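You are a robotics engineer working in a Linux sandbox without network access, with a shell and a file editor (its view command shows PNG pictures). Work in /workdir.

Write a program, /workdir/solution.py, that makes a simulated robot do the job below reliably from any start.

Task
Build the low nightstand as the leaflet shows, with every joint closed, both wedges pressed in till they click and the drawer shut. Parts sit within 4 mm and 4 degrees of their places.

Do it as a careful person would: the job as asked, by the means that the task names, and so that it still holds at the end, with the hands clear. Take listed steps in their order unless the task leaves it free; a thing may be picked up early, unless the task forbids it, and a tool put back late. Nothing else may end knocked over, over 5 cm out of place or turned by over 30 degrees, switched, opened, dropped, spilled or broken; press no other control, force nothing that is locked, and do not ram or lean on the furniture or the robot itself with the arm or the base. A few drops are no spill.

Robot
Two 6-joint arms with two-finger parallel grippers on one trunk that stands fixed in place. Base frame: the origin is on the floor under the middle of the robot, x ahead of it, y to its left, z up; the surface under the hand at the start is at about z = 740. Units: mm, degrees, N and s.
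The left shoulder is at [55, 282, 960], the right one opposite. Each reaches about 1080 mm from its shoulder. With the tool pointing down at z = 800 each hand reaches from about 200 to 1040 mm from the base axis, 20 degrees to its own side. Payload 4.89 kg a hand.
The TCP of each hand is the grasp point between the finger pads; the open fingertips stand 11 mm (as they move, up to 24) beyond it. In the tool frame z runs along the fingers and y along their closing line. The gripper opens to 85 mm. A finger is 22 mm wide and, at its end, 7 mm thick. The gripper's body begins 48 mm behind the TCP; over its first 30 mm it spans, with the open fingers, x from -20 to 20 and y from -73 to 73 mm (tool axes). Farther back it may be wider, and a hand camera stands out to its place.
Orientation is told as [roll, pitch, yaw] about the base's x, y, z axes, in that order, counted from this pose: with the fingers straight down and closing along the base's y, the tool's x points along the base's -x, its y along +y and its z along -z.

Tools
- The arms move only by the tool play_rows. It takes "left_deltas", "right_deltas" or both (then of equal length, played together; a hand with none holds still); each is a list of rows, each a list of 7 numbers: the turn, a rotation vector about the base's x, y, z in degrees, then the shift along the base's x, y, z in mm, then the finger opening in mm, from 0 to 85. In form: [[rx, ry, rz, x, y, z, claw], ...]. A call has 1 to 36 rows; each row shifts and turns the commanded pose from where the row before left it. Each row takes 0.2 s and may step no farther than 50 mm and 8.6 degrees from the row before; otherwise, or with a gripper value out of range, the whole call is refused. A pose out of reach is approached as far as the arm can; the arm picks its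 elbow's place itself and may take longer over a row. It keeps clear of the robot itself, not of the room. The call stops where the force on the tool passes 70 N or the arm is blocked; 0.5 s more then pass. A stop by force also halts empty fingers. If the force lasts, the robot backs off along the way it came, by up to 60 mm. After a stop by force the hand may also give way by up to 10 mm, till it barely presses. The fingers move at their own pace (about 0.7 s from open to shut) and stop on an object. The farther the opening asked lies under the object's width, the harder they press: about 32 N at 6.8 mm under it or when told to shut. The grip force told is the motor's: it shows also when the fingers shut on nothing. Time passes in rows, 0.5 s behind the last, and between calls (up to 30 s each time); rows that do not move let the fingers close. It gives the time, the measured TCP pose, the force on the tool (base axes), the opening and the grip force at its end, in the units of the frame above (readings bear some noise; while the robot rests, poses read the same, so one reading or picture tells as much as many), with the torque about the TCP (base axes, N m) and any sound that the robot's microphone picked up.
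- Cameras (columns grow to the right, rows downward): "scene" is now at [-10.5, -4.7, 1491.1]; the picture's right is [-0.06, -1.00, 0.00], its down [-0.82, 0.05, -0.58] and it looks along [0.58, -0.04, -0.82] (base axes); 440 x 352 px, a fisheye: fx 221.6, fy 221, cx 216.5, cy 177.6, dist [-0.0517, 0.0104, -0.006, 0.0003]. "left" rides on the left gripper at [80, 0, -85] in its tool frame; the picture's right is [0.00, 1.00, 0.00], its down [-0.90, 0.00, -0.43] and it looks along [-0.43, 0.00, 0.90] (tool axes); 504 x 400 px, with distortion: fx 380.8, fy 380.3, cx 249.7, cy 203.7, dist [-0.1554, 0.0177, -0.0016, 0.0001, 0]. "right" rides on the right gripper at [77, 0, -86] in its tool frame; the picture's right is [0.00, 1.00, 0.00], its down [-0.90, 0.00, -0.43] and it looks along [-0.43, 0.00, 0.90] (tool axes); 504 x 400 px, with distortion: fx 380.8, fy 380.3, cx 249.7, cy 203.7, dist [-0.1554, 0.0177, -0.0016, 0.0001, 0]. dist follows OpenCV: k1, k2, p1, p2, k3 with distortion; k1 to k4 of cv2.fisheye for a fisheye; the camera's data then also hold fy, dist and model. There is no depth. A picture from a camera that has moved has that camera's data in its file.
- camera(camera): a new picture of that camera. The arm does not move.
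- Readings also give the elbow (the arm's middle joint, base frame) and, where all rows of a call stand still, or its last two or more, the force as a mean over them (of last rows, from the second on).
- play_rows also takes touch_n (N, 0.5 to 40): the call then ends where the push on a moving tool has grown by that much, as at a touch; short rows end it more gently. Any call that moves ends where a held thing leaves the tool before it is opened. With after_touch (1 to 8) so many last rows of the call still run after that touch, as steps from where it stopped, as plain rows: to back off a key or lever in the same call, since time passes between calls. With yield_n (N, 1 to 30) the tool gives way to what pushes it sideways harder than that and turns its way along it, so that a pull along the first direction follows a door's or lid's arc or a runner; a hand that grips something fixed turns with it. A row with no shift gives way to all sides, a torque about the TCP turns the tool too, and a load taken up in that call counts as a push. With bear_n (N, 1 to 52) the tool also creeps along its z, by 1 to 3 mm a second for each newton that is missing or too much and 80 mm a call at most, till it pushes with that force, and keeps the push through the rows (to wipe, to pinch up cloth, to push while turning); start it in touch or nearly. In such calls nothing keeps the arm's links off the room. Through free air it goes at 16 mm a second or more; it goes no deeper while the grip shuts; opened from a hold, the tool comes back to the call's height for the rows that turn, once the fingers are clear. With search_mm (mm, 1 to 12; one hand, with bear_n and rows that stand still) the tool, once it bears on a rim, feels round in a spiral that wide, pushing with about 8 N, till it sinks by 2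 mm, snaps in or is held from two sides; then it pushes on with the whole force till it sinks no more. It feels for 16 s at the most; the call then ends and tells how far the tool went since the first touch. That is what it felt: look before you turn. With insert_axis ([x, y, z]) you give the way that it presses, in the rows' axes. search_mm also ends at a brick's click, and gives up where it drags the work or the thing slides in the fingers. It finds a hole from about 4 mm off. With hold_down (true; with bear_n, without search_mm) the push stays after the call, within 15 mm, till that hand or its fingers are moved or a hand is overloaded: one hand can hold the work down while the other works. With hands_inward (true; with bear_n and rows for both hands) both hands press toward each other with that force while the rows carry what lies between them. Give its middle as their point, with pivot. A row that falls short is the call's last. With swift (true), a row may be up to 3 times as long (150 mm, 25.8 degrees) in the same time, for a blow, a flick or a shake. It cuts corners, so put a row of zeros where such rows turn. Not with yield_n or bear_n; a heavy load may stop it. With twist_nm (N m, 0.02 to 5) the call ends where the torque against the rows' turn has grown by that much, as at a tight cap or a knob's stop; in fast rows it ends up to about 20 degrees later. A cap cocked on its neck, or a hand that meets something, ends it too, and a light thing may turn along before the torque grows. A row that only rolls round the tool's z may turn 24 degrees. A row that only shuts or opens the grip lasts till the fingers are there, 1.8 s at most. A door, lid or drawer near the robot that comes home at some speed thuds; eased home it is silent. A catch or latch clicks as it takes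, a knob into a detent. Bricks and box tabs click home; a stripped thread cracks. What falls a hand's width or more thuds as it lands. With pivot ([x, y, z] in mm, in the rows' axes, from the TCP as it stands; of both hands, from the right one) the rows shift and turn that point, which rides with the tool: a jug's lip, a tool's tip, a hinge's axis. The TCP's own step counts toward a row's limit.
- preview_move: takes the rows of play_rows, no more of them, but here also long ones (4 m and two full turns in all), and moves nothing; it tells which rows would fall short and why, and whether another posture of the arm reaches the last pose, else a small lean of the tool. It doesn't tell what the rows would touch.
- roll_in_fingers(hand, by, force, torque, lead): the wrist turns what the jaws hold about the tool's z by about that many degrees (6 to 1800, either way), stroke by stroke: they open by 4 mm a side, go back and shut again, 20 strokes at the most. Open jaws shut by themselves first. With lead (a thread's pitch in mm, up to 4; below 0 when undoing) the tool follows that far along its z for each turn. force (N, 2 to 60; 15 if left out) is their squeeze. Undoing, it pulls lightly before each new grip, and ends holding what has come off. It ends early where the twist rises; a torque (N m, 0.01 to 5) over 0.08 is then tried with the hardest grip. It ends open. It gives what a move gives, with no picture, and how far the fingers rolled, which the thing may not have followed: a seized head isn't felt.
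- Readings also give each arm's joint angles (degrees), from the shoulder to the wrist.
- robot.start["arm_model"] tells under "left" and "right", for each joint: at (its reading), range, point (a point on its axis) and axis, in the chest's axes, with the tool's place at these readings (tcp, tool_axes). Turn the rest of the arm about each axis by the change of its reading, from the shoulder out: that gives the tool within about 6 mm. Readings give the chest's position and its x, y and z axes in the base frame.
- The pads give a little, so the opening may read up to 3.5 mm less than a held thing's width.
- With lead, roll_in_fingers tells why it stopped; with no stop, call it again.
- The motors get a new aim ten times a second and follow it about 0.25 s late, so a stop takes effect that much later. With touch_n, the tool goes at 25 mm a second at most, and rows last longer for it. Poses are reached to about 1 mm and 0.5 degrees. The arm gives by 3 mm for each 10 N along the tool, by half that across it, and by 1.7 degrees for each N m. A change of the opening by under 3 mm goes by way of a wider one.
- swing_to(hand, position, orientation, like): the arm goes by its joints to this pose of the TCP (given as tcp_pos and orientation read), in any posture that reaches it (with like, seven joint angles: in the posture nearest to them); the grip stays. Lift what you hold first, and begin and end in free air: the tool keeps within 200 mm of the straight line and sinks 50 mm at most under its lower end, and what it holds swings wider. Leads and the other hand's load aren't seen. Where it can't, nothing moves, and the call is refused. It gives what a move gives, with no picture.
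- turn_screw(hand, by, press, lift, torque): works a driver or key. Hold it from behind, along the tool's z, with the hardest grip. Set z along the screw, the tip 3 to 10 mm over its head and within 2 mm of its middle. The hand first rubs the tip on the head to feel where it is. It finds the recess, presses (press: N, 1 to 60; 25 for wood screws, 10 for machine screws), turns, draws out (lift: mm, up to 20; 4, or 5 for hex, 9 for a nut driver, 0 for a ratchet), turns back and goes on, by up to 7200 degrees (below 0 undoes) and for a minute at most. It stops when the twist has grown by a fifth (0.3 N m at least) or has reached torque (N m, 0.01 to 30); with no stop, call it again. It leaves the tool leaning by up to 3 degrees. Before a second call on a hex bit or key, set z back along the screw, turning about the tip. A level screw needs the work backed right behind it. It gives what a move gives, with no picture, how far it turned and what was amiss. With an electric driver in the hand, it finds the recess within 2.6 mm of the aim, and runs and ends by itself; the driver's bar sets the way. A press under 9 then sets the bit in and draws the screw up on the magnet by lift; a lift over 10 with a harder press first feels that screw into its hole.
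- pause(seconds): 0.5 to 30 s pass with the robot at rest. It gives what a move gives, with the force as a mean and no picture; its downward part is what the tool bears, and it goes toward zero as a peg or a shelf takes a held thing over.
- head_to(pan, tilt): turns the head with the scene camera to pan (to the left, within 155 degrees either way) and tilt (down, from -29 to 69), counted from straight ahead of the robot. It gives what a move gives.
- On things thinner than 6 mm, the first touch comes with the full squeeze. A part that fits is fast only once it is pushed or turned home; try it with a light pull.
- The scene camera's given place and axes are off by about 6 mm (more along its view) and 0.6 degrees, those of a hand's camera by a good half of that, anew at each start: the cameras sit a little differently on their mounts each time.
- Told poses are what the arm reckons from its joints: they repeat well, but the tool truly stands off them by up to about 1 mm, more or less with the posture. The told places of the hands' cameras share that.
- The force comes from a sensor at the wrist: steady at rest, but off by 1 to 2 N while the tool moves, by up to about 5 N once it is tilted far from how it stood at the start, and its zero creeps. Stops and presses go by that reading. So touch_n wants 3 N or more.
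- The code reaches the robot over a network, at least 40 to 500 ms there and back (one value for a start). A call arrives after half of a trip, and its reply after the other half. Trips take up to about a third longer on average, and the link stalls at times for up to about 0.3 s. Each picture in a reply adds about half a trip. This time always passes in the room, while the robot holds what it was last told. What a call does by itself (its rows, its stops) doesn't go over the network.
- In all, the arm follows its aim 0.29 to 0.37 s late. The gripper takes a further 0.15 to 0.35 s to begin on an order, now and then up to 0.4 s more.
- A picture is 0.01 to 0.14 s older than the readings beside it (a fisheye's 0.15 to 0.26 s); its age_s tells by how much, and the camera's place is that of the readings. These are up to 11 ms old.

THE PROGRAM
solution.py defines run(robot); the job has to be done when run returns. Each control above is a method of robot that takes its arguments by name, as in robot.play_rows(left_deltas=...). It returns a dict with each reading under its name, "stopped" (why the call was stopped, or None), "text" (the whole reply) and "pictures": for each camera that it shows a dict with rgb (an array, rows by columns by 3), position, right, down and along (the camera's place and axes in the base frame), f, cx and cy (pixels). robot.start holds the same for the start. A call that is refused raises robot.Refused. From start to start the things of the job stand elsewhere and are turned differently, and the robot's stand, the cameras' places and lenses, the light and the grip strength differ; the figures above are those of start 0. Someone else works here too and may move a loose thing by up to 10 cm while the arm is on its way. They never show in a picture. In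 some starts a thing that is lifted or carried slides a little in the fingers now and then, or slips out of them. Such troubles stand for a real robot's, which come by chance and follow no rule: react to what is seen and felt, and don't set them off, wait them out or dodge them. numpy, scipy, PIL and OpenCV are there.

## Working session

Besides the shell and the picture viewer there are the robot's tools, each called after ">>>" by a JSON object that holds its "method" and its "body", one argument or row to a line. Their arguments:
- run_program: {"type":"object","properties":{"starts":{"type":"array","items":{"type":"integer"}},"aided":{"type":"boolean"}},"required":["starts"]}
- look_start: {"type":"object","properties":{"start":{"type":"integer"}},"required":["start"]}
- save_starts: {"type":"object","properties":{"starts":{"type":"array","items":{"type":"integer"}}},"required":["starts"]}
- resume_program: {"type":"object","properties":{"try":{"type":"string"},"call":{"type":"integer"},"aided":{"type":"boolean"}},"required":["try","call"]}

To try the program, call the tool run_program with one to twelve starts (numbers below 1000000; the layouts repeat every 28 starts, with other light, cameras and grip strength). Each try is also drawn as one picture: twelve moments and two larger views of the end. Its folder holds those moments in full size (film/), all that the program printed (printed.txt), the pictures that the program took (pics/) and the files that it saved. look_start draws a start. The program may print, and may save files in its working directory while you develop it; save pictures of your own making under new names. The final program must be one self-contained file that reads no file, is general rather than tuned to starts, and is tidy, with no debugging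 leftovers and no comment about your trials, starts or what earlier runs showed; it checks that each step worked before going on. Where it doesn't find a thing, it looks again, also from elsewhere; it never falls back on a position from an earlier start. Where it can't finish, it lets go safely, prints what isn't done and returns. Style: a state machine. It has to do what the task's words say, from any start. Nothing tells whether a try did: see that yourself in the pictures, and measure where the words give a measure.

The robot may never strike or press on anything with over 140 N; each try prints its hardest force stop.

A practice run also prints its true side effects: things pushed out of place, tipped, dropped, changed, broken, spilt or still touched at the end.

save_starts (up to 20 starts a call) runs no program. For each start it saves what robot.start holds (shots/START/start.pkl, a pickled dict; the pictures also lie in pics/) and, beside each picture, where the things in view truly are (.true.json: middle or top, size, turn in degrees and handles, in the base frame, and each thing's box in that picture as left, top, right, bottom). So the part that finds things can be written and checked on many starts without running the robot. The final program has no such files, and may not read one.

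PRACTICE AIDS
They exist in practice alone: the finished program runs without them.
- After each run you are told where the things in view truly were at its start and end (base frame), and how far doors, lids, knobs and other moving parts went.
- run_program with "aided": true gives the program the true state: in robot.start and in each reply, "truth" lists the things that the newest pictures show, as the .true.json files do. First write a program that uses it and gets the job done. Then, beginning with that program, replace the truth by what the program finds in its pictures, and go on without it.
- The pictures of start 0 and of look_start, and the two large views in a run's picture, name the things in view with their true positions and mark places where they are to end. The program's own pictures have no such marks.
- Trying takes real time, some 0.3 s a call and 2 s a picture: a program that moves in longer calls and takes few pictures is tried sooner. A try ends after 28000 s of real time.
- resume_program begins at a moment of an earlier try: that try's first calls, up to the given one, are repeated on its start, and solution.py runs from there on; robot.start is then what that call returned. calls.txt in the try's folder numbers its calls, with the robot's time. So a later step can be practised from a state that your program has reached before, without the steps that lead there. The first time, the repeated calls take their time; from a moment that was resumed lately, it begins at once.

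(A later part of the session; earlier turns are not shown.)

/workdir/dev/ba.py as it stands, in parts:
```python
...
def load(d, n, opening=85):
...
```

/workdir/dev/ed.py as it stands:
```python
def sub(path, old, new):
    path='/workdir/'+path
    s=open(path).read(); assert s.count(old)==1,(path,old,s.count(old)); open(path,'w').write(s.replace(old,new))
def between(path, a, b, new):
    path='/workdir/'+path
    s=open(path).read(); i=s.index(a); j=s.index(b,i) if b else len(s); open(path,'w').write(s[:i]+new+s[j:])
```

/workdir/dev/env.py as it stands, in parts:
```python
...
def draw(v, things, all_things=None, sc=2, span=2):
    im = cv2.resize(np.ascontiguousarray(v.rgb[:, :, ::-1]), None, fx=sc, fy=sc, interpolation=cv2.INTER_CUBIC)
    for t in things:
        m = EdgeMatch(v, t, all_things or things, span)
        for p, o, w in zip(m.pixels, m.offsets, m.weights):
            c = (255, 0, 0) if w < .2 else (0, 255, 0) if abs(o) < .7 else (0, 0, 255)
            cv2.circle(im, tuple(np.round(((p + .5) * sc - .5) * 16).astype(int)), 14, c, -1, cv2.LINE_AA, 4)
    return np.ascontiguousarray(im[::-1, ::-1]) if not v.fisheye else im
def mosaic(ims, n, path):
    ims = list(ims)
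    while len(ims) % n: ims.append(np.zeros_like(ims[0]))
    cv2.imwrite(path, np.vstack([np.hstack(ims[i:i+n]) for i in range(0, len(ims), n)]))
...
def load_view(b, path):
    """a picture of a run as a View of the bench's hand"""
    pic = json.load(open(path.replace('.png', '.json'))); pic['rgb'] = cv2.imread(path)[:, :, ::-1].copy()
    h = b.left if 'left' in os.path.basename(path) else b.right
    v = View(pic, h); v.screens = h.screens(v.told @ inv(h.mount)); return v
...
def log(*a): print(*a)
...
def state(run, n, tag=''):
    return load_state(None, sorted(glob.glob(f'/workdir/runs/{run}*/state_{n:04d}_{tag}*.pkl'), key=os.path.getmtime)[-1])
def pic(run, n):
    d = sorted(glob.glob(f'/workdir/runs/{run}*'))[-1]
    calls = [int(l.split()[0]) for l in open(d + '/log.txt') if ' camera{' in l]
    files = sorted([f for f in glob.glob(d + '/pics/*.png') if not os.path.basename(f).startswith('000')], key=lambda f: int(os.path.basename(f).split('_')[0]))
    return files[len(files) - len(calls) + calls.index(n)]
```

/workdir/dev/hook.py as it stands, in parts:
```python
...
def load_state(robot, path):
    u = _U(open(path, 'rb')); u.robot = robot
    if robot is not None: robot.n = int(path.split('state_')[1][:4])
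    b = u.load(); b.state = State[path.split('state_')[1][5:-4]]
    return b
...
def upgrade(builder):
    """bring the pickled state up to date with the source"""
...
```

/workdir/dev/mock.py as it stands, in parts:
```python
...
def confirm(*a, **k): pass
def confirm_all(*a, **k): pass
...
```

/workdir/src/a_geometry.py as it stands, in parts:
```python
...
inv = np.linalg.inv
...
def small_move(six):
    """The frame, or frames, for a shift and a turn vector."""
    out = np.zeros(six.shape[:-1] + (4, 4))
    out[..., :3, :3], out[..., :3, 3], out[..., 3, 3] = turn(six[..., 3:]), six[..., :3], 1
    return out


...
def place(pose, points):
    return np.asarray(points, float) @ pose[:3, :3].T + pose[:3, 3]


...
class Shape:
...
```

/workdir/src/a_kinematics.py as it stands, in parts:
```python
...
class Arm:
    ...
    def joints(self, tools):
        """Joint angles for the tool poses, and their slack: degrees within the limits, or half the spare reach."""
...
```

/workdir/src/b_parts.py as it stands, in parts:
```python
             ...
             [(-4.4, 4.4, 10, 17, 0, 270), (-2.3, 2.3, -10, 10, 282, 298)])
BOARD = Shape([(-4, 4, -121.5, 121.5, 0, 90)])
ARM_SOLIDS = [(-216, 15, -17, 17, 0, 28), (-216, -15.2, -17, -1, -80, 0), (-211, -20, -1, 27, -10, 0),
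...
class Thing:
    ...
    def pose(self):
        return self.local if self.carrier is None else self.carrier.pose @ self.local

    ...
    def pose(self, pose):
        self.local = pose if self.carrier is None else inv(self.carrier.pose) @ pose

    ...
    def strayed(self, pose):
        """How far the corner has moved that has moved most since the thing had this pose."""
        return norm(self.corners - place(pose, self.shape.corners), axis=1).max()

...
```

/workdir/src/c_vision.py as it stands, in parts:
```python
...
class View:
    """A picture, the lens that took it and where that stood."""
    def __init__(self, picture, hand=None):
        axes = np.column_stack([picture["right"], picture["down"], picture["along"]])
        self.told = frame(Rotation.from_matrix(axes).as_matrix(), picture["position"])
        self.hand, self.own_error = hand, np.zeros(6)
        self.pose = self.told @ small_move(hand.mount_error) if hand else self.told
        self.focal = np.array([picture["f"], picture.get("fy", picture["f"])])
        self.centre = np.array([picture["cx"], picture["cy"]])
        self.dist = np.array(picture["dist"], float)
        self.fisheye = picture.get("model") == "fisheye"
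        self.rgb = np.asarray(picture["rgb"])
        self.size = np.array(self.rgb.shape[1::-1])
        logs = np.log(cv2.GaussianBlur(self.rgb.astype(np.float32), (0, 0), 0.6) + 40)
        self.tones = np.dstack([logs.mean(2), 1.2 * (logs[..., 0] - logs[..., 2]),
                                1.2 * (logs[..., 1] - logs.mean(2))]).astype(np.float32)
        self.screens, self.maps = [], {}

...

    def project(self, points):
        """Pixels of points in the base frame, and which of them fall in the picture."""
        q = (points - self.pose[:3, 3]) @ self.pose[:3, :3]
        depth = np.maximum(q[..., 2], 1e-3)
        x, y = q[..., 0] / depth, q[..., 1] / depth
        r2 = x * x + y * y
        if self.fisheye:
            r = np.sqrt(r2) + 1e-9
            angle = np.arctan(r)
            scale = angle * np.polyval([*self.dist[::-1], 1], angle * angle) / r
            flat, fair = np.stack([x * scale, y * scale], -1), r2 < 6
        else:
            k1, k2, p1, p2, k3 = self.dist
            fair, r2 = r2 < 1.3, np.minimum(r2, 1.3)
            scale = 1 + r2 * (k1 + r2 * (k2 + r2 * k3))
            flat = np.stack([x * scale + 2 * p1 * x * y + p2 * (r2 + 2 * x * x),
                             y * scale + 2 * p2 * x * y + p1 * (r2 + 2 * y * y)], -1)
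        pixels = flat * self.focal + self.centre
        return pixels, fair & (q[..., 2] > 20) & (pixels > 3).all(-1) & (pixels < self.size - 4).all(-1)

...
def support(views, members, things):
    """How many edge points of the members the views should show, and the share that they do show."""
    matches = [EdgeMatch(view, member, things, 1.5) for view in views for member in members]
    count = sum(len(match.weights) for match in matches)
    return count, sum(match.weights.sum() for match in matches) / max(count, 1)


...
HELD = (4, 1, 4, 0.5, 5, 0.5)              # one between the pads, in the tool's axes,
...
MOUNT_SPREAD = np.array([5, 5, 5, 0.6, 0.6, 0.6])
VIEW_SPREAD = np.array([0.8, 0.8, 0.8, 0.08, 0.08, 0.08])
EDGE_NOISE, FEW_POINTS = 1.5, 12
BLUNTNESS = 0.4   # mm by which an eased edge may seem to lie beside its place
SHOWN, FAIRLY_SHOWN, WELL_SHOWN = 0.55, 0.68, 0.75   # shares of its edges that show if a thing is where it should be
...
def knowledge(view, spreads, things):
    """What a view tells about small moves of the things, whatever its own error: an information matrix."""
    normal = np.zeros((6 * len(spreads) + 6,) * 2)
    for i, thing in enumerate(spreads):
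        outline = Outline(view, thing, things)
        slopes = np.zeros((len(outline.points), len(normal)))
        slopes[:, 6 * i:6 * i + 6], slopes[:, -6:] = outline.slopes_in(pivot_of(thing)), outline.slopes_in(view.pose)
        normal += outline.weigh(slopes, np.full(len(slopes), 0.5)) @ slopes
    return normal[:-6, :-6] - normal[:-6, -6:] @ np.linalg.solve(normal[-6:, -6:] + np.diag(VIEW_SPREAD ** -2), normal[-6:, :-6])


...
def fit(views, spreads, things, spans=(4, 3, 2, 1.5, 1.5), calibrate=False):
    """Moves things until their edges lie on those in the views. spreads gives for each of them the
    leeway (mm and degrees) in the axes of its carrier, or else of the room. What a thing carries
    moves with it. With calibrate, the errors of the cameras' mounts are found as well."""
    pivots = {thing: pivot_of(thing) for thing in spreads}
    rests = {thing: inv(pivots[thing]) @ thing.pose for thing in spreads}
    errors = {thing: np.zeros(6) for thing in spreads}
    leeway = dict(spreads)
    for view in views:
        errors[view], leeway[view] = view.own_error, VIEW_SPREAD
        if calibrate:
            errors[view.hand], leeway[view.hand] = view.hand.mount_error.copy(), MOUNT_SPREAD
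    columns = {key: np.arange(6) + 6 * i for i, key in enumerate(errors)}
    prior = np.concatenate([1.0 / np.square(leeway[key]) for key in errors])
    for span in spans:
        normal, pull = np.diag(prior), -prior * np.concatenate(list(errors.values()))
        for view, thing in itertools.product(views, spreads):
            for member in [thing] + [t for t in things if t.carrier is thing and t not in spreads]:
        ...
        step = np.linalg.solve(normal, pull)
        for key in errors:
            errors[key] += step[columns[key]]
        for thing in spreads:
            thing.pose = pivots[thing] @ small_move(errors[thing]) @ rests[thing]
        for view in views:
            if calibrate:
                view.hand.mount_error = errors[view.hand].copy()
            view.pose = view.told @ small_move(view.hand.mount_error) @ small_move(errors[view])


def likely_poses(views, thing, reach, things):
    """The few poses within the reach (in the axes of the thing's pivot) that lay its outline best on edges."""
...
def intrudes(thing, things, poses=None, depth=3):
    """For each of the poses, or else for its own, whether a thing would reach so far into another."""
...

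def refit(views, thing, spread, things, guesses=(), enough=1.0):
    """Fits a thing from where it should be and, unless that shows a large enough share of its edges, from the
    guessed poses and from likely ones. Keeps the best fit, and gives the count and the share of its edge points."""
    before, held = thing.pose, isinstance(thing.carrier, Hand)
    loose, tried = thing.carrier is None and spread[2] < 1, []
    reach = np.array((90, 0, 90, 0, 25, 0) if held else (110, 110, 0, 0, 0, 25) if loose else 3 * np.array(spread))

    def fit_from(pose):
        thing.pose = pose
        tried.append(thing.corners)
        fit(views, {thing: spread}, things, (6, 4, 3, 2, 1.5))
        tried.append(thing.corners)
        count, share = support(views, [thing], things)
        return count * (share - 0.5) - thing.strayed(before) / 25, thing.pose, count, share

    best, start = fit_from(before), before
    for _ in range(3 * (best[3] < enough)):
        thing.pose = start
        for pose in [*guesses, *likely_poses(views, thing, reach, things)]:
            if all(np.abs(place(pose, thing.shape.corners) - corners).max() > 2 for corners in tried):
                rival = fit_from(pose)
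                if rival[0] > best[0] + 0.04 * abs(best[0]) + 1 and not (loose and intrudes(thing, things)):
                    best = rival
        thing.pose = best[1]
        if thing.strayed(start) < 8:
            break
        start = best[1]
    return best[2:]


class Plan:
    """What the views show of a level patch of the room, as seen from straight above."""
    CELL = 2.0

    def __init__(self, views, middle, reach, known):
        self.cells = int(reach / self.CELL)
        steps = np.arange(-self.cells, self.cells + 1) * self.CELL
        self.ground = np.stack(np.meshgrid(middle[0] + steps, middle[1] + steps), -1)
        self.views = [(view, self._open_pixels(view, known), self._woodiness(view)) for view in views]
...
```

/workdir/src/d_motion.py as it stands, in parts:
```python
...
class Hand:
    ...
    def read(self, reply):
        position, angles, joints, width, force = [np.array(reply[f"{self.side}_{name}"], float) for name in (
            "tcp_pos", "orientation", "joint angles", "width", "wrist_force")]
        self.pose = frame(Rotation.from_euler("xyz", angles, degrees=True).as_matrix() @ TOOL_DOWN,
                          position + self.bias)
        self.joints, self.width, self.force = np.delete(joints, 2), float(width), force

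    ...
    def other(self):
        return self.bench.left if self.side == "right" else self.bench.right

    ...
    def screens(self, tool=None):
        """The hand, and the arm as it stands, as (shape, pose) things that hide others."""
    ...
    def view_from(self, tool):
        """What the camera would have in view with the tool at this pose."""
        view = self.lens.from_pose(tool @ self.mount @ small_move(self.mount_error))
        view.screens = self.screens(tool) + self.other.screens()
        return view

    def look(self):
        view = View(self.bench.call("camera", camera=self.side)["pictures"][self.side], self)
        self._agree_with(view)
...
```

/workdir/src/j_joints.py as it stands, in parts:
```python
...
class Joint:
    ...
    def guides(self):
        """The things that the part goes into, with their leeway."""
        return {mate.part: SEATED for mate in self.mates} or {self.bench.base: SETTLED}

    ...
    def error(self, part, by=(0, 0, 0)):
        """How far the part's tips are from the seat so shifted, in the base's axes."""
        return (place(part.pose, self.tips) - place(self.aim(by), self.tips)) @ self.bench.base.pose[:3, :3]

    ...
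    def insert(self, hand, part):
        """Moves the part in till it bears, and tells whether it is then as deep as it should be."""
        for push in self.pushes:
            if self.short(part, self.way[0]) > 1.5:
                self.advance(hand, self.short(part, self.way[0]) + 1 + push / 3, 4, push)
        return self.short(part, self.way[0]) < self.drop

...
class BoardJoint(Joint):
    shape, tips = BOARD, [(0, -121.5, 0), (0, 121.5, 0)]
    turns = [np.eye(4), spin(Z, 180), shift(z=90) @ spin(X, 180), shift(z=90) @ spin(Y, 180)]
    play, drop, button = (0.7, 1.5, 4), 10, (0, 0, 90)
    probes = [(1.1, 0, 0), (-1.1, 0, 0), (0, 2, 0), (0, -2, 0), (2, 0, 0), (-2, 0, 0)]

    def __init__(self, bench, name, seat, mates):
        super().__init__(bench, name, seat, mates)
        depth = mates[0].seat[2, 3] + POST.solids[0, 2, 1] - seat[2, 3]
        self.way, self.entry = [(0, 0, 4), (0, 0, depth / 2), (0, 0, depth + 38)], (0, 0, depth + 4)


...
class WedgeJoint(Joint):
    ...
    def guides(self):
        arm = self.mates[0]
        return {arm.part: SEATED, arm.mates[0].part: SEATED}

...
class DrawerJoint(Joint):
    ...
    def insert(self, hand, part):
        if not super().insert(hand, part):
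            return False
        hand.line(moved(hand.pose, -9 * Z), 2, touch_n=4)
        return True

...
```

View /tmp/a.png

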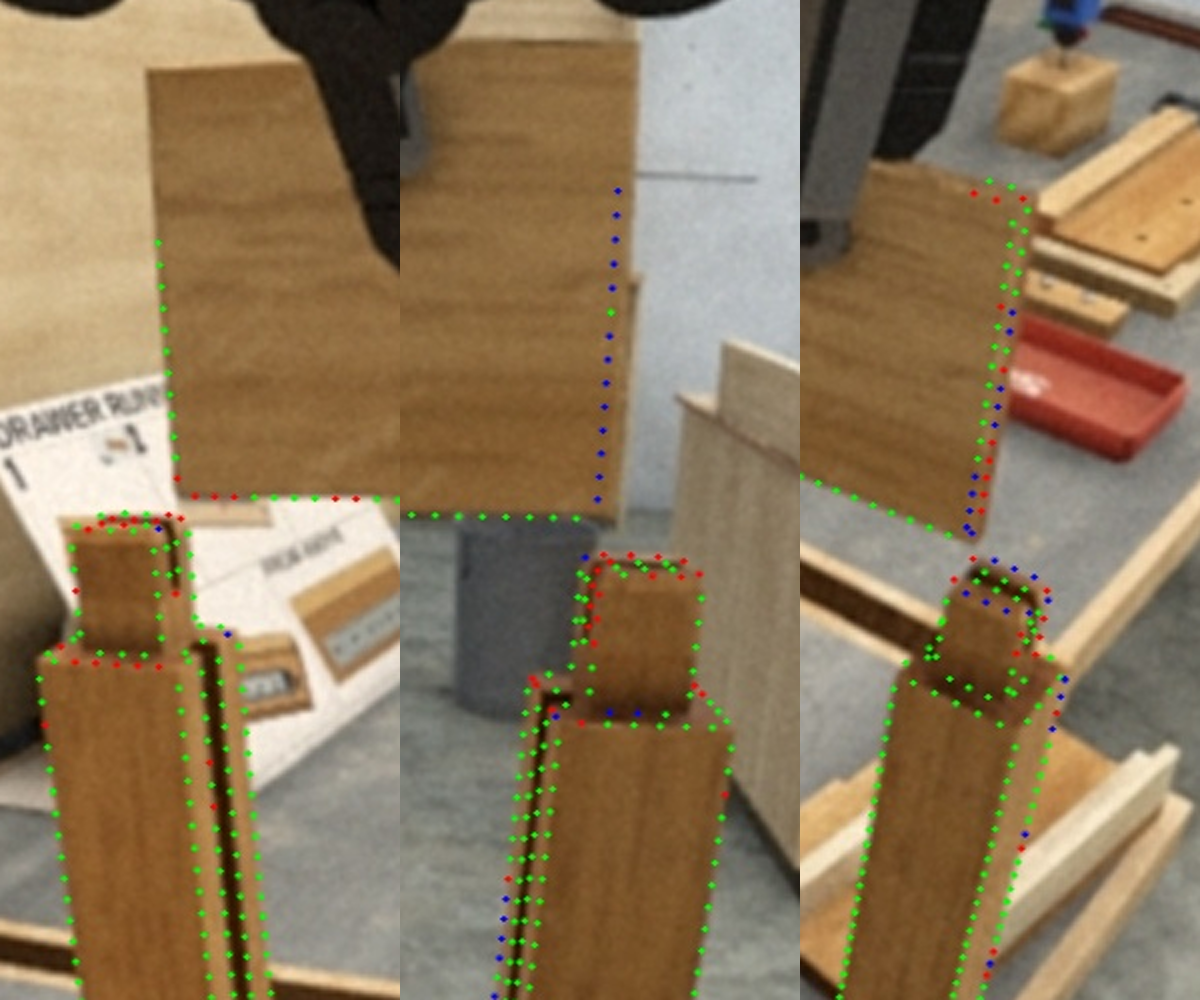

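```bash
cd /workdir; for s in 7 5; do grep -m1 "^\[array" runs/032_start$s/log.txt | cut -c1-160; done; awk '$1==196||$2==196{p=1} $1==218{p=0} p' runs/032_start7/log.txt | grep -v "view errors\|camera" | sed 's/, / /g' | cut -c1-140;  python - <<'E'
exec(open('/workdir/dev/env.py').read())
for s in (1,2,4,5,6,7):
    f = sorted(glob.glob(f'/workdir/runs/032_start{s}/state_*.pkl'))[-1]; b = load_state(None, f).bench
    print(s, [(h.bias.round(2), h.mount[:3, 3].round(1), h.mount_error.round(2)) for h in b.hands])
E
grep -h -A12 '"back board"' shots/3/*/*right.true.json shots/3/*left.true.json 2>/dev/null | head -20
```

```text
[array([-0.42,  0.03, -7.57,  0.02, -0.02, -0.01]), array([ 2.07,  2.74, -6.67,  0.01,  0.57, -0.28])] [('base', [935.0, -101.0, 759.0]), ('wedge block', [754.0
[array([ 3.46,  1.87,  5.52, -0.18,  0.55,  0.23]), array([-1.59, -0.73, -5.79,  0.12,  0.12, -0.03])] [('base', [926.0, -108.0, 759.0]), ('wedge block', [753.0
   FIT back board 1 n=138 share=0.90 moved [-0.4  0.2  0.   0.  -0.  -0. ] mine-true [0.5 -0.6 -0.0] tilt 0
197 t=503.8 {'touch_n': 12} Lx9 d=[46.5 0.3 -46.9] c=16 -> [841.1 95.4 828.3] [0.1 -44.8 0.0] F[0.3 0.0 0.1] M[-0.03 0.06 0.02] w=15.9 g=0.1
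198 t=505.3  Lx1 d=[0.0 0.0 0.0] c=0 -> [841.2 95.8 828.1] [0.4 -44.8 -0.2] F[-0.1 2.0 0.1] M[0.09 0.04 0.03] w=8.1 g=41.7 
199 t=506.9  Lx5 d=[0.0 0.0 40.0] c=0 -> [841.2 96.1 868.4] [-0.4 -45.0 0.3] F[0.9 0.1 -1.8] M[-0.04 0.13 0.01] w=8.1 g=41.6 
   FIT back board 1 n=94 share=0.98 moved [-6.5 -0.2  6.5 -0.1  0.6  0.1] mine-true [9.4 0.5 0.3] tilt 0
201 t=512.1  Rx19 d=[339.8 548.4 -155.2] c=56 -> [818.8 -50.6 974.6] [-0.3 -32.5 61.8] F[-0.8 0.9 -0.6] M[-0.04 -0.09 -0.05] w=56.4 g=0.0 
   doubt 10.30 -> 0.33 with 1 views 0.2s
   FIT back board 2 n=238 share=0.65 moved [ 0.8 -0.2  0.2  0.4  0.1 -0.2] mine-true [0.2 0.3 -0.2] tilt 0
   STEP HAND_OVER hand 0 w 8.0 cover 0.88 [ 0. 58. 83.] [ 0.01 -0.71 -0.71] station [ 813.  131. 1021.] 2200 0.8s
## 202 HAND_OVER lowest back board t=512
203 t=518.0  Rx19 d=[-339.3 -549.0 155.1] c=56 -> [479.6 -599.9 1129.5] [0.3 -0.4 -0.3] F[0.1 -0.7 0.3] M[0.11 0.02 0.01] w=56.4 g=0.2 
204 t=525.8  Lx35 d=[-78.6 82.7 152.3] c=0 -> [762.2 178.6 1021.0] [90.3 0.3 -122.5] F[1.1 0.4 -2.9] M[-0.11 -0.06 -0.2] w=8.1 g=41.6 
   FIT back board 1 n=110 share=0.85 moved [-14.8  -0.1  -4.4   0.1 -10.4  -0.1] mine-true [-18.6 -15.1 -0.6] tilt 90
206 t=530.8  Rx16 d=[263.9 576.7 34.0] c=56 -> [744.1 -22.6 1163.3] [0.2 -32.1 66.1] F[0.1 1.8 -0.9] M[-0.13 0.01 -0.02] w=56.4 g=0.0 
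   doubt 10.30 -> 0.36 with 1 views 0.2s
   FIT back board 2 n=300 share=0.80 moved [-2.2 -0.2  1.4 -0.3 -0.   0.4] mine-true [1.5 -1.6 -0.7] tilt 90
208 t=537.7  Rx28 d=[-23.8 79.5 -144.7] c=34 -> [719.8 56.0 1019.0] [90.1 0.0 -92.5] F[-1.9 3.9 0.4] M[0.0 0.1 -0.44] w=34.5 g=0.0 
209 t=540.9 {'touch_n': 12} Rx9 d=[65.9 -2.5 0.3] c=34 -> [785.9 53.7 1018.5] [90.5 0.5 -92.6] F[-2.3 3.5 -0.8] M[0.0 -0.07 -0.39] w=34.5 g=
210 t=542.4  Rx1 d=[0.0 0.0 0.0] c=0 -> [785.9 53.7 1018.9] [90.5 0.6 -92.6] F[-2.6 3.8 1.5] M[0.08 -0.08 -0.45] w=8.1 g=41.3 
211 t=543.7  Lx1 d=[0.0 0.0 0.0] c=34 -> [762.0 178.7 1021.1] [90.3 0.1 -122.5] F[0.4 0.4 -1.6] M[-0.17 -0.12 -0.14] w=33.9 g=0.1 
212 t=545.5  Lx6 d=[-55.7 35.5 -0.3] c=34 -> [706.3 214.3 1019.7] [90.3 0.1 -122.4] F[0.8 0.3 -1.6] M[-0.16 -0.13 -0.16] w=33.9 g=0.0 
213 t=551.5  Lx26 d=[-207.0 165.0 110.3] c=34 -> [499.2 378.5 1130.8] [0.1 -0.1 -0.4] F[0.7 -0.5 -0.1] M[0.09 0.11 -0.01] w=33.9 g=0.1 
   FIT back board 1 n=84 share=0.97 moved [ 1.9  0.1 15.  -0.   1.5 -0.1] mine-true [14.2 -0.3 1.5] tilt 90
215 t=554.5  Lx8 d=[243.6 -165.6 81.0] c=34 -> [743.3 213.1 1211.6] [-0.1 -12.4 -51.1] F[0.2 0.0 0.6] M[-0.02 0.07 -0.02] w=33.9 g=0.1 
   doubt 10.40 -> 0.33 with 1 views 0.2s
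   FIT back board 2 n=266 share=0.68 moved [ 1.9  0.2 -1.1  0.2  0.3  0.5] mine-true [0.0 0.8 2.1] tilt 91
   STEP JOIN hand 1 w 8.0 cover 0.76 [ -0. -70.  86.] [ 0.   -0.26 -0.96] station None None 0.4s
## 216 JOIN lowest back board t=554
217 t=557.6  Lx8 d=[-243.9 166.2 -81.3] c=34 -> [499.3 379.6 1130.4] [-0.1 -0.3 0.1] F[0.3 -0.9 0.2] M[0.13 0.06 0.01] w=33.9 g=0.1 
1 [(array([ 1.16,  0.41, -0.2 ]), array([ 76.8,  -0. , -86.2]), array([-3.09, -2.46,  5.62, -0.15, -0.11,  0.18])), (array([ 0.14, -1.16,  0.5 ]), array([ 76.8,   0. , -86.2]), array([-1.81,  3.38, -7.35,  0.05, -0.05,  0.06]))]
2 [(array([ 0.78,  0.56, -0.15]), array([ 76.8,   0. , -86.2]), array([-0.32, -4.79,  2.2 , -0.33, -0.12,  0.24])), (array([ 0.34, -0.84,  0.42]), array([ 76.8,   0. , -86.2]), array([ 2.62, -3.65,  0.35, -0.26,  0.15,  0.12]))]
4 [(array([ 1.19,  0.5 , -0.08]), array([ 76.9,   0. , -86.2]), array([-1.3 , -2.33,  6.82, -0.09, -0.07, -0.05])), (array([ 0.14, -1.25,  0.61]), array([ 76.8,   0. , -86.2]), array([ 0.06,  2.3 ,  0.45,  0.32, -0.22,  0.31]))]
5 [(array([-0.94, -0.73, -0.13]), array([ 76.9,  -0. , -86.2]), array([ 3.46,  1.87,  5.52, -0.18,  0.55,  0.23])), (array([-0.32,  1.15,  0.53]), array([ 76.8,   0. , -86.2]), array([-1.59, -0.73, -5.79,  0.12,  0.12, -0.03]))]
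6 [(array([-0.69, -0.8 , -0.25]), array([ 76.9,   0. , -86.3]), array([-0.41, -0.99, -8.82, -0.22, -0.02,  0.25])), (array([-0.4 ,  1.  ,  0.52]), array([ 76.8,  -0. , -86.2]), array([ 2.12, -1.32, -2.66,  0.15, -0.26, -0.24]))]
7 [(array([ 0.71,  0.72, -0.01]), array([ 76.9,   0. , -86.1]), array([-0.42,  0.03, -7.57,  0.02, -0.02, -0.01])), (array([ 0.53, -0.86,  0.47]), array([ 76.8,   0. , -86.2]), array([ 2.07,  2.74, -6.67,  0.01,  0.57, -0.28]))]
{"time_s": 0.0, "things": [{"name": "nightstand base", "centre": [950.0, -111.0, 759.0], "size": [300.0, 250.0, 38.0], "yaw": -85.0, "tilt": 0, "foot_top_z": [740.0, 778.0], "box": [244, 286, 486, 426]}, {"name": "grooved post", "centre": [907.0, -327.0, 755.0], "size": [34.0, 30.0, 333.0], "yaw": -89.0, "tilt": 90, "foot_top_z": [740.0, 770.0], "box": [177, 245, 222, 426]}, {"name": "left side arm", "centre": [788.0, -560.0, 765.0], "size": [50.0, 232.0, 108.0], "yaw": 163.0, "tilt": 90, "foot_top_z": [740.0, 790.0], "box": [-25, 221, 116, 332]}, {"name": "grooved post", "centre": [943.0, -390.0, 755.0], "size": [34.0, 30.0, 333.0], "yaw": -91.0, "tilt": 90, "foot_top_z": [740.0, 770.0], "box": [131, 270, 181, 425]}, {"name": "right side arm", "centre": [943.0, -592.0, 765.0], "size": [50.0, 232.0, 108.0], "yaw": 27.0, "tilt": 90, "foot_top_z": [740.0, 790.0], "box": [-19, 323, 113, 400]}, {"name": "back board", "centre": [900.0, 97.0, 791.0], "size": [244.0, 8.0, 90.0], "yaw": 0.0, "tilt": 0, "foot_top_z": [746.0, 836.0], "box": [493, 268, 523, 371]}, {"name": "back board", "centre": [900.0, 147.0, 791.0], "size": [244.0, 8.0, 90.0], "yaw": 0.0, "tilt": 0, "foot_top_z": [746.0, 836.0]}, {"name": "back board", "centre": [900.0, 197.0, 791.0], "size": [244.0, 8.0, 90.0], "yaw": 0.0, "tilt": 0, "foot_top_z": [746.0, 836.0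]}, {"name": "lugged top panel", "centre": [900.0, 247.0, 861.0], "size": [247.0, 230.0, 14.0], "yaw": 0.0, "tilt": 90, "foot_top_z": [746.0, 976.0]}, {"name": "oak-fronted drawer box", "centre": [898.0, 414.0, 790.0], "size": [300.0, 213.0, 100.0], "yaw": 174.0, "tilt": 0, "foot_top_z": [740.0, 839.0]}, {"name": "walnut wedge", "centre": [753.0, -80.0, 765.0], "size": [19.0, 6.0, 34.0], "yaw": -90.0, "tilt": 0, "foot_top_z": [748.0, 782.0], "box": [399, 257, 424, 273]}, {"name": "walnut wedge", "centre": [753.0, -140.0, 765.0], "size": [19.0, 6.0, 34.0], "yaw": -90.0, "tilt": 0, "foot_top_z": [748.0, 782.0], "box": [348, 258, 372, 274]}]}
```

```bash
cd /workdir; cp -r src bak/src_4; cat dev/ed.py; cat > dev/remeasure.py <<'E'
"""offline: the first measure of each JOIN of some runs, from its recorded pictures"""
exec(open('/workdir/dev/env.py').read())
import re
def cases(pattern, what):
    for d in sorted(glob.glob(f'/workdir/runs/{pattern}*')):
        run = d.split('/')[-1]; L = open(d + '/log.txt').read().split('\n')
        for i, l in enumerate(L):
            m = re.match(r'## (\d+) JOIN (.*) t=', l)
            if m and re.search(what, m[2]):
                cams, outcome = [], ''
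                for k in L[i + 1:]:
                    if 'align' in k or k.startswith(('##', '!!')): break
                    if ' camera{' in k: cams.append(int(k.split()[0]))
                if cams: yield run, int(m[1]), m[2], cams
def setup(run, n, cams):
    B = state(run, n, 'JOIN'); upgrade(B); b = B.bench; hand = B.part.carrier; views = []
    for c in cams:
        v = load_view(b, pic(run, c)); h = v.hand
        h.pose = v.told @ inv(h.mount); h.joints = h.arm.joints(h.pose[None])[0][0]
        if h is hand: h.other.pose = h.other.home; h.other.joints = h.other.arm.joints(h.other.pose[None])[0][0]
        v = View(dict(json.load(open(pic(run, c).replace('.png', '.json'))), rgb=v.rgb), h)
        v.screens = h.screens(h.pose) + h.other.screens(); views.append(v)
    return B, hand, views
E
cat > /tmp/s.py <<'E'
exec(open('/workdir/dev/remeasure.py').read())
for run, n, name, cams in cases('032', 'board'):
    if run.endswith('7') and n > 220: continue
    B, hand, views = setup(run, n, cams); j, part = B.joint, B.part
    try:
        confirm(views, part, HELD, enough=WELL_SHOWN); confirm_all(views, {part: HELD, **j.guides()}); ok = ''
    except Lost as e: ok = str(e)
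    sh = [[round(support([v], [t], B.bench.things)[1], 2) for v in views] for t in (part, *j.guides())]
    print(run[-1], n, name[:6], j.error(part, j.way[-1])[:, :2].round(1).tolist(), sh, [v.own_error[:3].round(1).tolist() for v in views[1:]], ok)
E
python /tmp/s.py | sed 's/, / /g; s/np.float64//g; s/[()]//g'
```

```text
def sub(path, old, new):
    path='/workdir/'+path
    s=open(path).read(); assert s.count(old)==1,(path,old,s.count(old)); open(path,'w').write(s.replace(old,new))
def between(path, a, b, new):
    path='/workdir/'+path
    s=open(path).read(); i=s.index(a); j=s.index(b,i) if b else len(s); open(path,'w').write(s[:i]+new+s[j:])
1 218 lowest [[-0.5 -2.2] [1.9 -2.2]] [[0.96 0.64 0.66 0.66] [0.92 0.76 0.87 0.81] [0.0 0.73 0.85 0.73]] [[-0.5 0.5 -0.6] [0.7 -0.0 -0.2] [-0.4 -0.0 -0.1]] 
1 264 middle [[0.4 -2.7] [-0.8 -2.7]] [[0.96 0.75 0.77] [0.0 0.81 0.87] [0.93 0.77 0.85]] [[-0.1 -0.2 -0.6] [0.2 -0.3 -0.2]] 
1 307 top ba [[-2.2 -0.3] [-0.7 -0.3]] [[0.93 0.78 0.71 0.79] [0.0 0.76 0.82 0.77] [0.98 0.76 0.82 0.78]] [[-0.2 0.2 -0.4] [0.4 -0.1 -0.3] [-0.3 -0.1 -0.0]] 
2 209 lowest [[1.2 -0.8] [0.2 -0.8]] [[0.96 0.69 0.8] [0.96 0.86 0.91] [0.0 0.79 0.91]] [[-0.4 -0.1 -0.4] [0.1 0.3 -0.1]] 
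4 213 lowest [[0.5 -2.7] [1.6 -2.7]] [[0.91 0.74 0.77] [0.91 0.85 0.85] [0.0 0.83 0.9]] [[-0.2 0.1 -0.6] [0.3 0.2 0.2]] 
4 266 middle [[1.2 -3.3] [0.2 -3.3]] [[0.99 0.73 0.76] [0.0 0.84 0.86] [0.0 0.83 0.89]] [[-0.1 -0.1 -0.5] [0.2 -0.0 0.0]] 
4 310 middle [[-0.4 1.9] [0.2 1.9]] [[0.96 0.72 0.65] [0.0 0.77 0.82] [0.0 0.77 0.86]] [[-0.2 -0.1 -0.4] [0.5 -0.2 0.4]] 
4 352 top ba [[-0.6 -0.2] [-1.7 -0.2]] [[0.94 0.73 0.7 0.71] [0.0 0.79 0.8 0.81] [0.0 0.81 0.86 0.84]] [[-0.1 0.1 -0.2] [0.2 0.1 -0.2] [-0.1 -0.1 0.1]] 
5 178 lowest [[0.6 -2.1] [1.2 -2.1]] [[0.95 0.55] [0.93 0.69] [0.0 0.73]] [[0.3 -0.0 -0.5]] 
5 184 lowest [[5.1 -0.8] [3.7 -0.8]] [[0.52 0.55 0.66 0.77] [0.54 0.69 0.8 0.74] [0.0 0.72 0.81 0.79]] [[0.2 0.0 0.0] [0.1 0.1 -0.8] [0.3 -0.0 -0.1]] 
5 233 middle [[-1.4 4.1] [2.4 4.1]] [[0.95 0.7 0.9] [0.0 0.73 0.81] [0.0 0.72 0.81]] [[-0.0 -0.2 -0.1] [0.2 0.1 -0.3]] 
5 282 middle [[2.7 0.2] [2.5 0.2]] [[0.91 0.76 0.84] [0.0 0.69 0.8] [0.83 0.75 0.77]] [[0.3 -0.3 -0.2] [0.2 -0.2 -0.0]] 
5 326 top ba [[-0.3 2.9] [2.5 2.8]] [[0.97 0.74 0.8 0.77] [0.0 0.72 0.77 0.78] [0.0 0.73 0.78 0.79]] [[0.4 -0.1 -0.2] [-0.2 0.0 -0.2] [0.2 0.2 -0.3]] 
5 349 top ba [[4.9 -2.6] [6.9 -2.7]] [[0.96 0.64 0.79] [0.0 0.71 0.79] [0.69 0.81 0.72]] [[0.5 0.0 -0.3] [0.0 -0.2 -0.4]] 
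6 195 lowest [[3.9 -0.7] [1.5 -0.7]] [[0.96 0.67 0.81] [0.87 0.77 0.84] [0.0 0.8 0.87]] [[0.4 -0.3 -0.1] [-0.4 -0.1 -0.5]] 
6 240 middle [[-0.6 -1.1] [0.5 -1.2]] [[0.99 0.73 0.87] [0.0 0.83 0.88] [0.97 0.82 0.89]] [[0.1 -0.1 -0.1] [-0.1 -0.2 -0.2]] 
6 280 top ba [[0.9 -1.9] [-0.9 -2.0]] [[0.99 0.73 0.86] [0.0 0.83 0.87] [0.97 0.82 0.85]] [[0.4 -0.3 0.0] [-0.2 -0.1 -0.1]] 
7 216 lowest [[1.6 -2.2] [-0.3 -2.3]] [[0.96 0.71 0.7] [0.95 0.79 0.78] [0.0 0.82 0.84]] [[-0.4 0.4 -0.8] [0.4 -0.1 0.5]] 
```

```bash
cd /workdir; python - <<'E'
import sys; sys.path.insert(0, 'dev')
from ed import *
sub('src/c_vision.py', "        self.hand, self.own_error = hand, np.zeros(6)\n", "        self.hand, self.own_error = hand, np.zeros(6)\n        self.spread = ONLOOKER_SPREAD if hand and hand.other.load else VIEW_SPREAD\n")
sub('src/c_vision.py', "VIEW_SPREAD = np.array([0.8, 0.8, 0.8, 0.08, 0.08, 0.08])\n", "VIEW_SPREAD = np.array([0.8, 0.8, 0.8, 0.08, 0.08, 0.08])\nONLOOKER_SPREAD = np.array([2.2, 2.2, 2.2, 0.15, 0.15, 0.15])   # of a view, as against the other hand, which is at work\n")
sub('src/c_vision.py', "np.diag(VIEW_SPREAD ** -2)", "np.diag(view.spread ** -2)")
sub('src/c_vision.py', "view.own_error, VIEW_SPREAD", "view.own_error, view.spread")
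sub('src/d_motion.py', "        view.screens = self.screens(tool) + self.other.screens()\n        return view\n\n    def look", "        view.screens = self.screens(tool) + self.other.screens()\n        view.spread = ONLOOKER_SPREAD if self.other.load else VIEW_SPREAD\n        return view\n\n    def look")
E
python /tmp/s.py | sed 's/, / /g; s/np.float64//g; s/[()]//g' | grep -E "^(5|7|2|6 195)"
cat > /tmp/s2.py <<'E'
exec(open('/workdir/dev/remeasure.py').read())
for half in (121.2, 121.5, 121.8, 122.1):
    tot = []
    for run, n, name, cams in cases('032', 'board'):
        if run.endswith('7') and n > 220: continue
        B, hand, views = setup(run, n, cams); j, part = B.joint, B.part
        part.shape = Shape([(-4, 4, -half, half, 0, 90)])
        try: confirm(views, part, HELD, enough=WELL_SHOWN); confirm_all(views, {part: HELD, **j.guides()})
        except Lost as e: pass
        tot.append((support(views[1:], [part], B.bench.things)[1], support(views[1:], list(j.guides()), B.bench.things)[1], np.mean([v.own_error[2] for v in views[1:]])))
    print(half, np.mean(tot, 0).round(3).tolist())
E
python /tmp/s2.py
```

```text
2 209 lowest [[1.2 -0.9] [0.1 -1.0]] [[0.95 0.71 0.81] [0.97 0.86 0.91] [0.0 0.79 0.91]] [[-0.7 0.0 -1.0] [-0.2 0.6 -0.5]] 
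5 178 lowest [[0.6 -2.2] [0.9 -2.2]] [[0.96 0.56] [0.93 0.68] [0.0 0.73]] [[0.7 0.2 -1.2]] 
5 184 lowest [[3.6 -0.7] [2.7 -0.7]] [[0.94 0.53 0.69 0.76] [0.9 0.68 0.82 0.75] [0.0 0.73 0.82 0.8]] [[0.8 0.6 -1.1] [0.5 0.6 -1.9] [1.0 -0.2 -1.2]] 
5 233 middle [[2.4 3.7] [2.2 3.7]] [[0.95 0.72 0.9] [0.0 0.37 0.51] [0.0 0.73 0.81]] [[-0.4 -0.7 -1.0] [-0.0 -0.0 -0.4]] 
5 282 middle [[2.8 0.2] [2.3 0.2]] [[0.91 0.74 0.83] [0.0 0.71 0.8] [0.83 0.75 0.77]] [[1.3 -0.5 -0.8] [0.5 -0.5 -0.5]] 
5 326 top ba [[-0.4 3.1] [2.6 3.0]] [[0.96 0.68 0.82 0.78] [0.0 0.67 0.78 0.81] [0.0 0.72 0.76 0.79]] [[0.9 0.5 -0.7] [-0.1 0.3 -0.8] [1.1 0.3 -1.4]] 
5 349 top ba [[2.6 2.4] [5.4 2.4]] [[0.98 0.39 0.49] [0.0 0.71 0.46] [0.73 0.8 0.75]] [[1.1 -0.7 -1.4] [-0.3 -0.8 -2.1]] 
6 195 lowest [[3.5 -0.8] [1.2 -0.8]] [[0.96 0.7 0.79] [0.89 0.8 0.85] [0.0 0.81 0.88]] [[0.7 -0.9 -1.3] [-0.7 -0.3 -1.6]] 
7 216 lowest [[1.5 -2.2] [-0.0 -2.3]] [[0.96 0.72 0.72] [0.95 0.81 0.76] [0.0 0.82 0.83]] [[-0.0 1.0 -2.0] [0.4 0.3 0.6]] 
121.2 [0.706, 0.801, -0.942]
121.5 [0.715, 0.793, -0.869]
121.8 [0.725, 0.789, -0.88]
122.1 [0.735, 0.799, -0.916]
```

```bash
cd /workdir; python - <<'E'
import sys; sys.path.insert(0, 'dev')
from ed import *
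sub('src/b_parts.py', "-121.5, 121.5", "-122, 122")
sub('src/j_joints.py', "[(0, -121.5, 0), (0, 121.5, 0)]", "[(0, -122, 0), (0, 122, 0)]")
sub('src/c_vision.py', """    def project(self, points):""", """    def correct(self, own_error):
        self.own_error = own_error.copy()
        self.pose = self.told @ small_move(self.hand.mount_error) @ small_move(own_error)

    def project(self, points):""")
sub('src/c_vision.py', "view.own_error, view.spread", "view.own_error.copy(), view.spread")
sub('src/c_vision.py', "            view.pose = view.told @ small_move(view.hand.mount_error) @ small_move(errors[view])\n", "            view.correct(errors[view])\n")
between('src/c_vision.py', "    def fit_from(pose):", "class Plan", '''    def restore(pose, errors):
        thing.pose = pose
        for view, error in zip(views, errors):
            view.correct(error)

    def fit_from(pose):
        restore(pose, first_errors)
        tried.append(thing.corners)
        fit(views, {thing: spread}, things, (6, 4, 3, 2, 1.5))
        tried.append(thing.corners)
        count, share = support(views, [thing], things)
        return Fit(count * (share - 0.5) - thing.strayed(before) / 25, thing.pose, [view.own_error for view in views], count, share)

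    best, start = fit_from(before), before
    for _ in range(3 * (best.share < enough)):
        restore(start, first_errors)
        for pose in [*guesses, *likely_poses(views, thing, reach, things)]:
            if all(np.abs(place(pose, thing.shape.corners) - corners).max() > 2 for corners in tried):
                rival = fit_from(pose)
                if rival.merit > best.merit + 0.04 * abs(best.merit) + 1 and not (loose and intrudes(thing, things)):
                    best = rival
        restore(best.pose, best.errors)
        if thing.strayed(start) < 8:
            break
        start = best.pose
    return best.count, best.share


''')
sub('src/c_vision.py', "    loose, tried = thing.carrier is None and spread[2] < 1, []\n", "    loose, tried, first_errors = thing.carrier is None and spread[2] < 1, [], [view.own_error for view in views]\n")
sub('src/c_vision.py', "def refit(", 'Fit = collections.namedtuple("Fit", "merit pose errors count share")\n\n\ndef refit(')
E
cat >> dev/remeasure.py <<'E'
def fresh(B):
    for t in B.bench.things:
        if t.name == 'back board': t.shape = BOARD
E
python /tmp/s.py | sed 's/, / /g; s/np.float64//g; s/[()]//g' 
```

```text
1 218 lowest [[-0.5 -1.3] [2.6 -1.4]] [[0.96 0.68 0.67 0.7] [0.91 0.76 0.85 0.81] [0.0 0.73 0.83 0.73]] [[-0.6 0.7 -1.2] [0.5 0.6 -0.2] [-0.4 0.3 -0.4]] 
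1 264 middle [[0.2 -1.6] [-0.3 -1.6]] [[0.94 0.76 0.83] [0.0 0.82 0.87] [0.95 0.77 0.84]] [[0.4 -0.6 -1.6] [-0.3 -0.5 -0.0]] 
1 307 top ba [[-0.6 1.1] [0.4 1.1]] [[0.83 0.77 0.83 0.77] [0.0 0.78 0.81 0.79] [0.0 0.75 0.77 0.77]] [[-0.0 -1.1 -1.3] [0.4 -0.9 -0.1] [-0.1 -1.4 -0.9]] 
2 209 lowest [[1.4 -0.4] [0.8 -0.4]] [[0.96 0.75 0.83] [0.97 0.86 0.91] [0.0 0.79 0.91]] [[-0.7 0.1 -1.2] [-0.1 0.6 -0.5]] 
4 213 lowest [[0.4 -1.4] [2.1 -1.4]] [[0.9 0.75 0.75] [0.97 0.85 0.85] [0.0 0.83 0.88]] [[0.1 0.6 -1.1] [-0.0 0.8 1.0]] 
4 266 middle [[1.0 -1.8] [0.9 -1.8]] [[0.98 0.72 0.82] [0.0 0.84 0.86] [0.0 0.82 0.87]] [[0.4 -0.1 -0.8] [-0.4 0.1 0.9]] 
4 310 middle [[-0.5 2.2] [0.5 2.2]] [[0.98 0.73 0.76] [0.0 0.79 0.83] [0.0 0.77 0.87]] [[-0.4 -0.3 -0.7] [0.8 -0.2 0.6]] 
4 352 top ba [[-0.2 1.0] [-0.4 1.0]] [[0.97 0.76 0.7 0.71] [0.0 0.79 0.79 0.81] [0.0 0.82 0.83 0.83]] [[0.3 0.1 -0.6] [0.1 0.3 0.1] [0.4 -0.0 -0.2]] 
5 178 lowest [[0.4 -1.8] [1.3 -1.8]] [[0.94 0.55] [0.93 0.7] [0.0 0.74]] [[0.9 0.2 -1.8]] 
5 184 lowest [[3.4 -0.2] [4.0 -0.2]] [[0.57 0.56 0.72 0.73] [0.62 0.65 0.81 0.75] [0.0 0.73 0.82 0.8]] [[0.7 0.5 -0.5] [0.2 0.5 -1.6] [1.3 -0.2 -0.9]] 
5 233 middle [[2.8 3.8] [2.6 3.8]] [[0.94 0.7 0.92] [0.0 0.38 0.52] [0.0 0.73 0.82]] [[-0.3 -0.7 -1.3] [0.1 -0.1 -0.8]] 
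5 282 middle [[2.8 0.3] [2.6 0.3]] [[0.94 0.76 0.85] [0.0 0.72 0.82] [0.88 0.75 0.79]] [[1.3 -0.4 -1.2] [0.6 -0.5 -1.1]] 
5 326 top ba [[0.0 3.4] [3.0 3.3]] [[0.97 0.73 0.86 0.78] [0.0 0.7 0.78 0.81] [0.0 0.72 0.76 0.79]] [[1.2 0.3 -1.3] [0.1 0.3 -1.3] [1.1 0.3 -1.8]] 
5 349 top ba [[1.5 -1.1] [5.1 -1.1]] [[0.99 0.26 0.63] [0.0 0.71 0.81] [0.73 0.8 0.73]] [[0.5 -0.5 -1.7] [0.6 -0.9 -0.7]] 
6 195 lowest [[3.7 -0.6] [1.6 -0.6]] [[0.97 0.75 0.87] [0.9 0.81 0.86] [0.0 0.8 0.89]] [[0.7 -0.9 -1.6] [-0.5 -0.3 -2.0]] 
6 240 middle [[0.0 -1.0] [0.8 -1.1]] [[0.99 0.75 0.89] [0.0 0.84 0.89] [0.97 0.82 0.9]] [[0.4 -0.5 -1.1] [-0.2 -0.3 -1.4]] 
6 280 top ba [[1.5 -1.8] [-0.6 -1.9]] [[1.0 0.75 0.88] [0.0 0.83 0.88] [0.98 0.83 0.87]] [[0.8 -0.9 -0.7] [-0.2 -0.3 -1.2]] 
7 216 lowest [[1.2 -3.4] [-0.3 -3.4]] [[0.96 0.71 0.69] [0.95 0.81 0.77] [0.0 0.82 0.83]] [[0.1 1.0 -1.7] [0.4 0.4 1.1]] 
```

```bash
cd /workdir; cat > /tmp/s3.py <<'E'
exec(open('/workdir/dev/remeasure.py').read())
ims = []
for run, n, name, cams in cases('032_start5', 'board'):
    if n not in (178, 233, 349): continue
    B, hand, views = setup(run, n, cams); j, part = B.joint, B.part; T = B.bench.things
    sh = lambda: [[round(float(support([v], [t], T)[1]), 2) for v in views] for t in (part, *j.guides())]
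    print(n, 'start', sh())
    confirm(views, part, HELD, enough=WELL_SHOWN); print('confirm', sh(), [v.own_error.round(1) for v in views])
    sp = {part: HELD, **j.guides()}
    fit(views, sp, T, (6, 4, 3, 2, 1.5)); print('fit', sh(), [v.own_error.round(1) for v in views])
    confirm_all(views, sp); print('all', sh(), [v.own_error.round(1) for v in views])
    ims.append(draw(views[1], list(sp), T)[100:700, 150:950])
mosaic(ims, 2, '/tmp/a.png')
E
python /tmp/s3.py | sed 's/array//g; s/, / /g'
```

```text
178 start [[0.48 0.4] [0.17 0.28] [0.0 0.63]]
confirm [[0.82 0.57] [0.11 0.28] [0.0 0.39]] [([ 0.4  0.4 -0.5  0.   0.  -0. ]) ([ 0.2 -3.6 -0.1  0.1  0.  -0.1])]
fit [[0.84 0.58] [0.67 0.58] [0.0 0.67]] [([ 0.8  0.2 -0.4  0.   0.  -0. ]) ([ 0.4 -3.5  0.8  0.1 -0.   0. ])]
all [[0.91 0.56] [0.93 0.73] [0.0 0.75]] [([ 0.4  0.1 -0.2  0.  -0.   0. ]) ([ 1.   0.3 -2.3 -0.   0.  -0. ])]
233 start [[0.77 0.6 0.59] [0.0 0.25 0.37] [0.0 0.7 0.61]]
confirm [[0.96 0.71 0.92] [0.0 0.3 0.43] [0.0 0.43 0.56]] [([-0.   0.1 -0.2  0.  -0.   0. ]) ([ 0.7 -1.  -0.6  0.   0.   0. ]) ([-0.5 -0.5 -1.3  0.  -0.  -0. ])]
fit [[0.95 0.75 0.91] [0.0 0.71 0.33] [0.0 0.71 0.8]] [([-0.   0.1 -0.2  0.  -0.   0. ]) ([ 0.9 -0.7  0.4 -0.   0.   0. ]) ([ 0.3 -0.1 -1.7  0.1  0.  -0. ])]
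all [[0.95 0.76 0.91] [0.0 0.74 0.82] [0.0 0.72 0.81]] [([-0.1  0.1 -0.2  0.  -0.  -0. ]) ([ 0.7 -0.7 -0.9 -0.  -0.   0. ]) ([ 0.7 -0.1 -1.2  0.1  0.  -0. ])]
349 start [[0.52 0.17 0.29] [0.0 0.22 0.46] [0.11 0.67 0.76]]
confirm [[0.99 0.68 0.85] [0.0 0.33 0.3] [0.04 0.14 0.34]] [([ 0.3  0.  -0.   0.   0.  -0. ]) ([ 2.1 -1.3 -3.4  0.   0.   0. ]) ([ 2.6 -0.5 -2.8  0.   0.1 -0. ])]
fit [[0.97 0.52 0.85] [0.0 0.36 0.49] [0.68 0.79 0.32]] [([ 0.5  0.2  0.1 -0.  -0.  -0. ]) ([ 1.4 -0.9 -2.3 -0.  -0.1  0. ]) ([ 2.2  0.1 -2.8  0.   0.1 -0.1])]
all [[0.98 0.7 0.75] [0.0 0.71 0.81] [0.77 0.8 0.75]] [([ 0.5 -0.2 -0.2  0.  -0.  -0. ]) ([ 1.2 -0.6 -1.6 -0.   0.  -0.1]) ([ 0.2 -0.6 -2.2  0.  -0.   0. ])]
```

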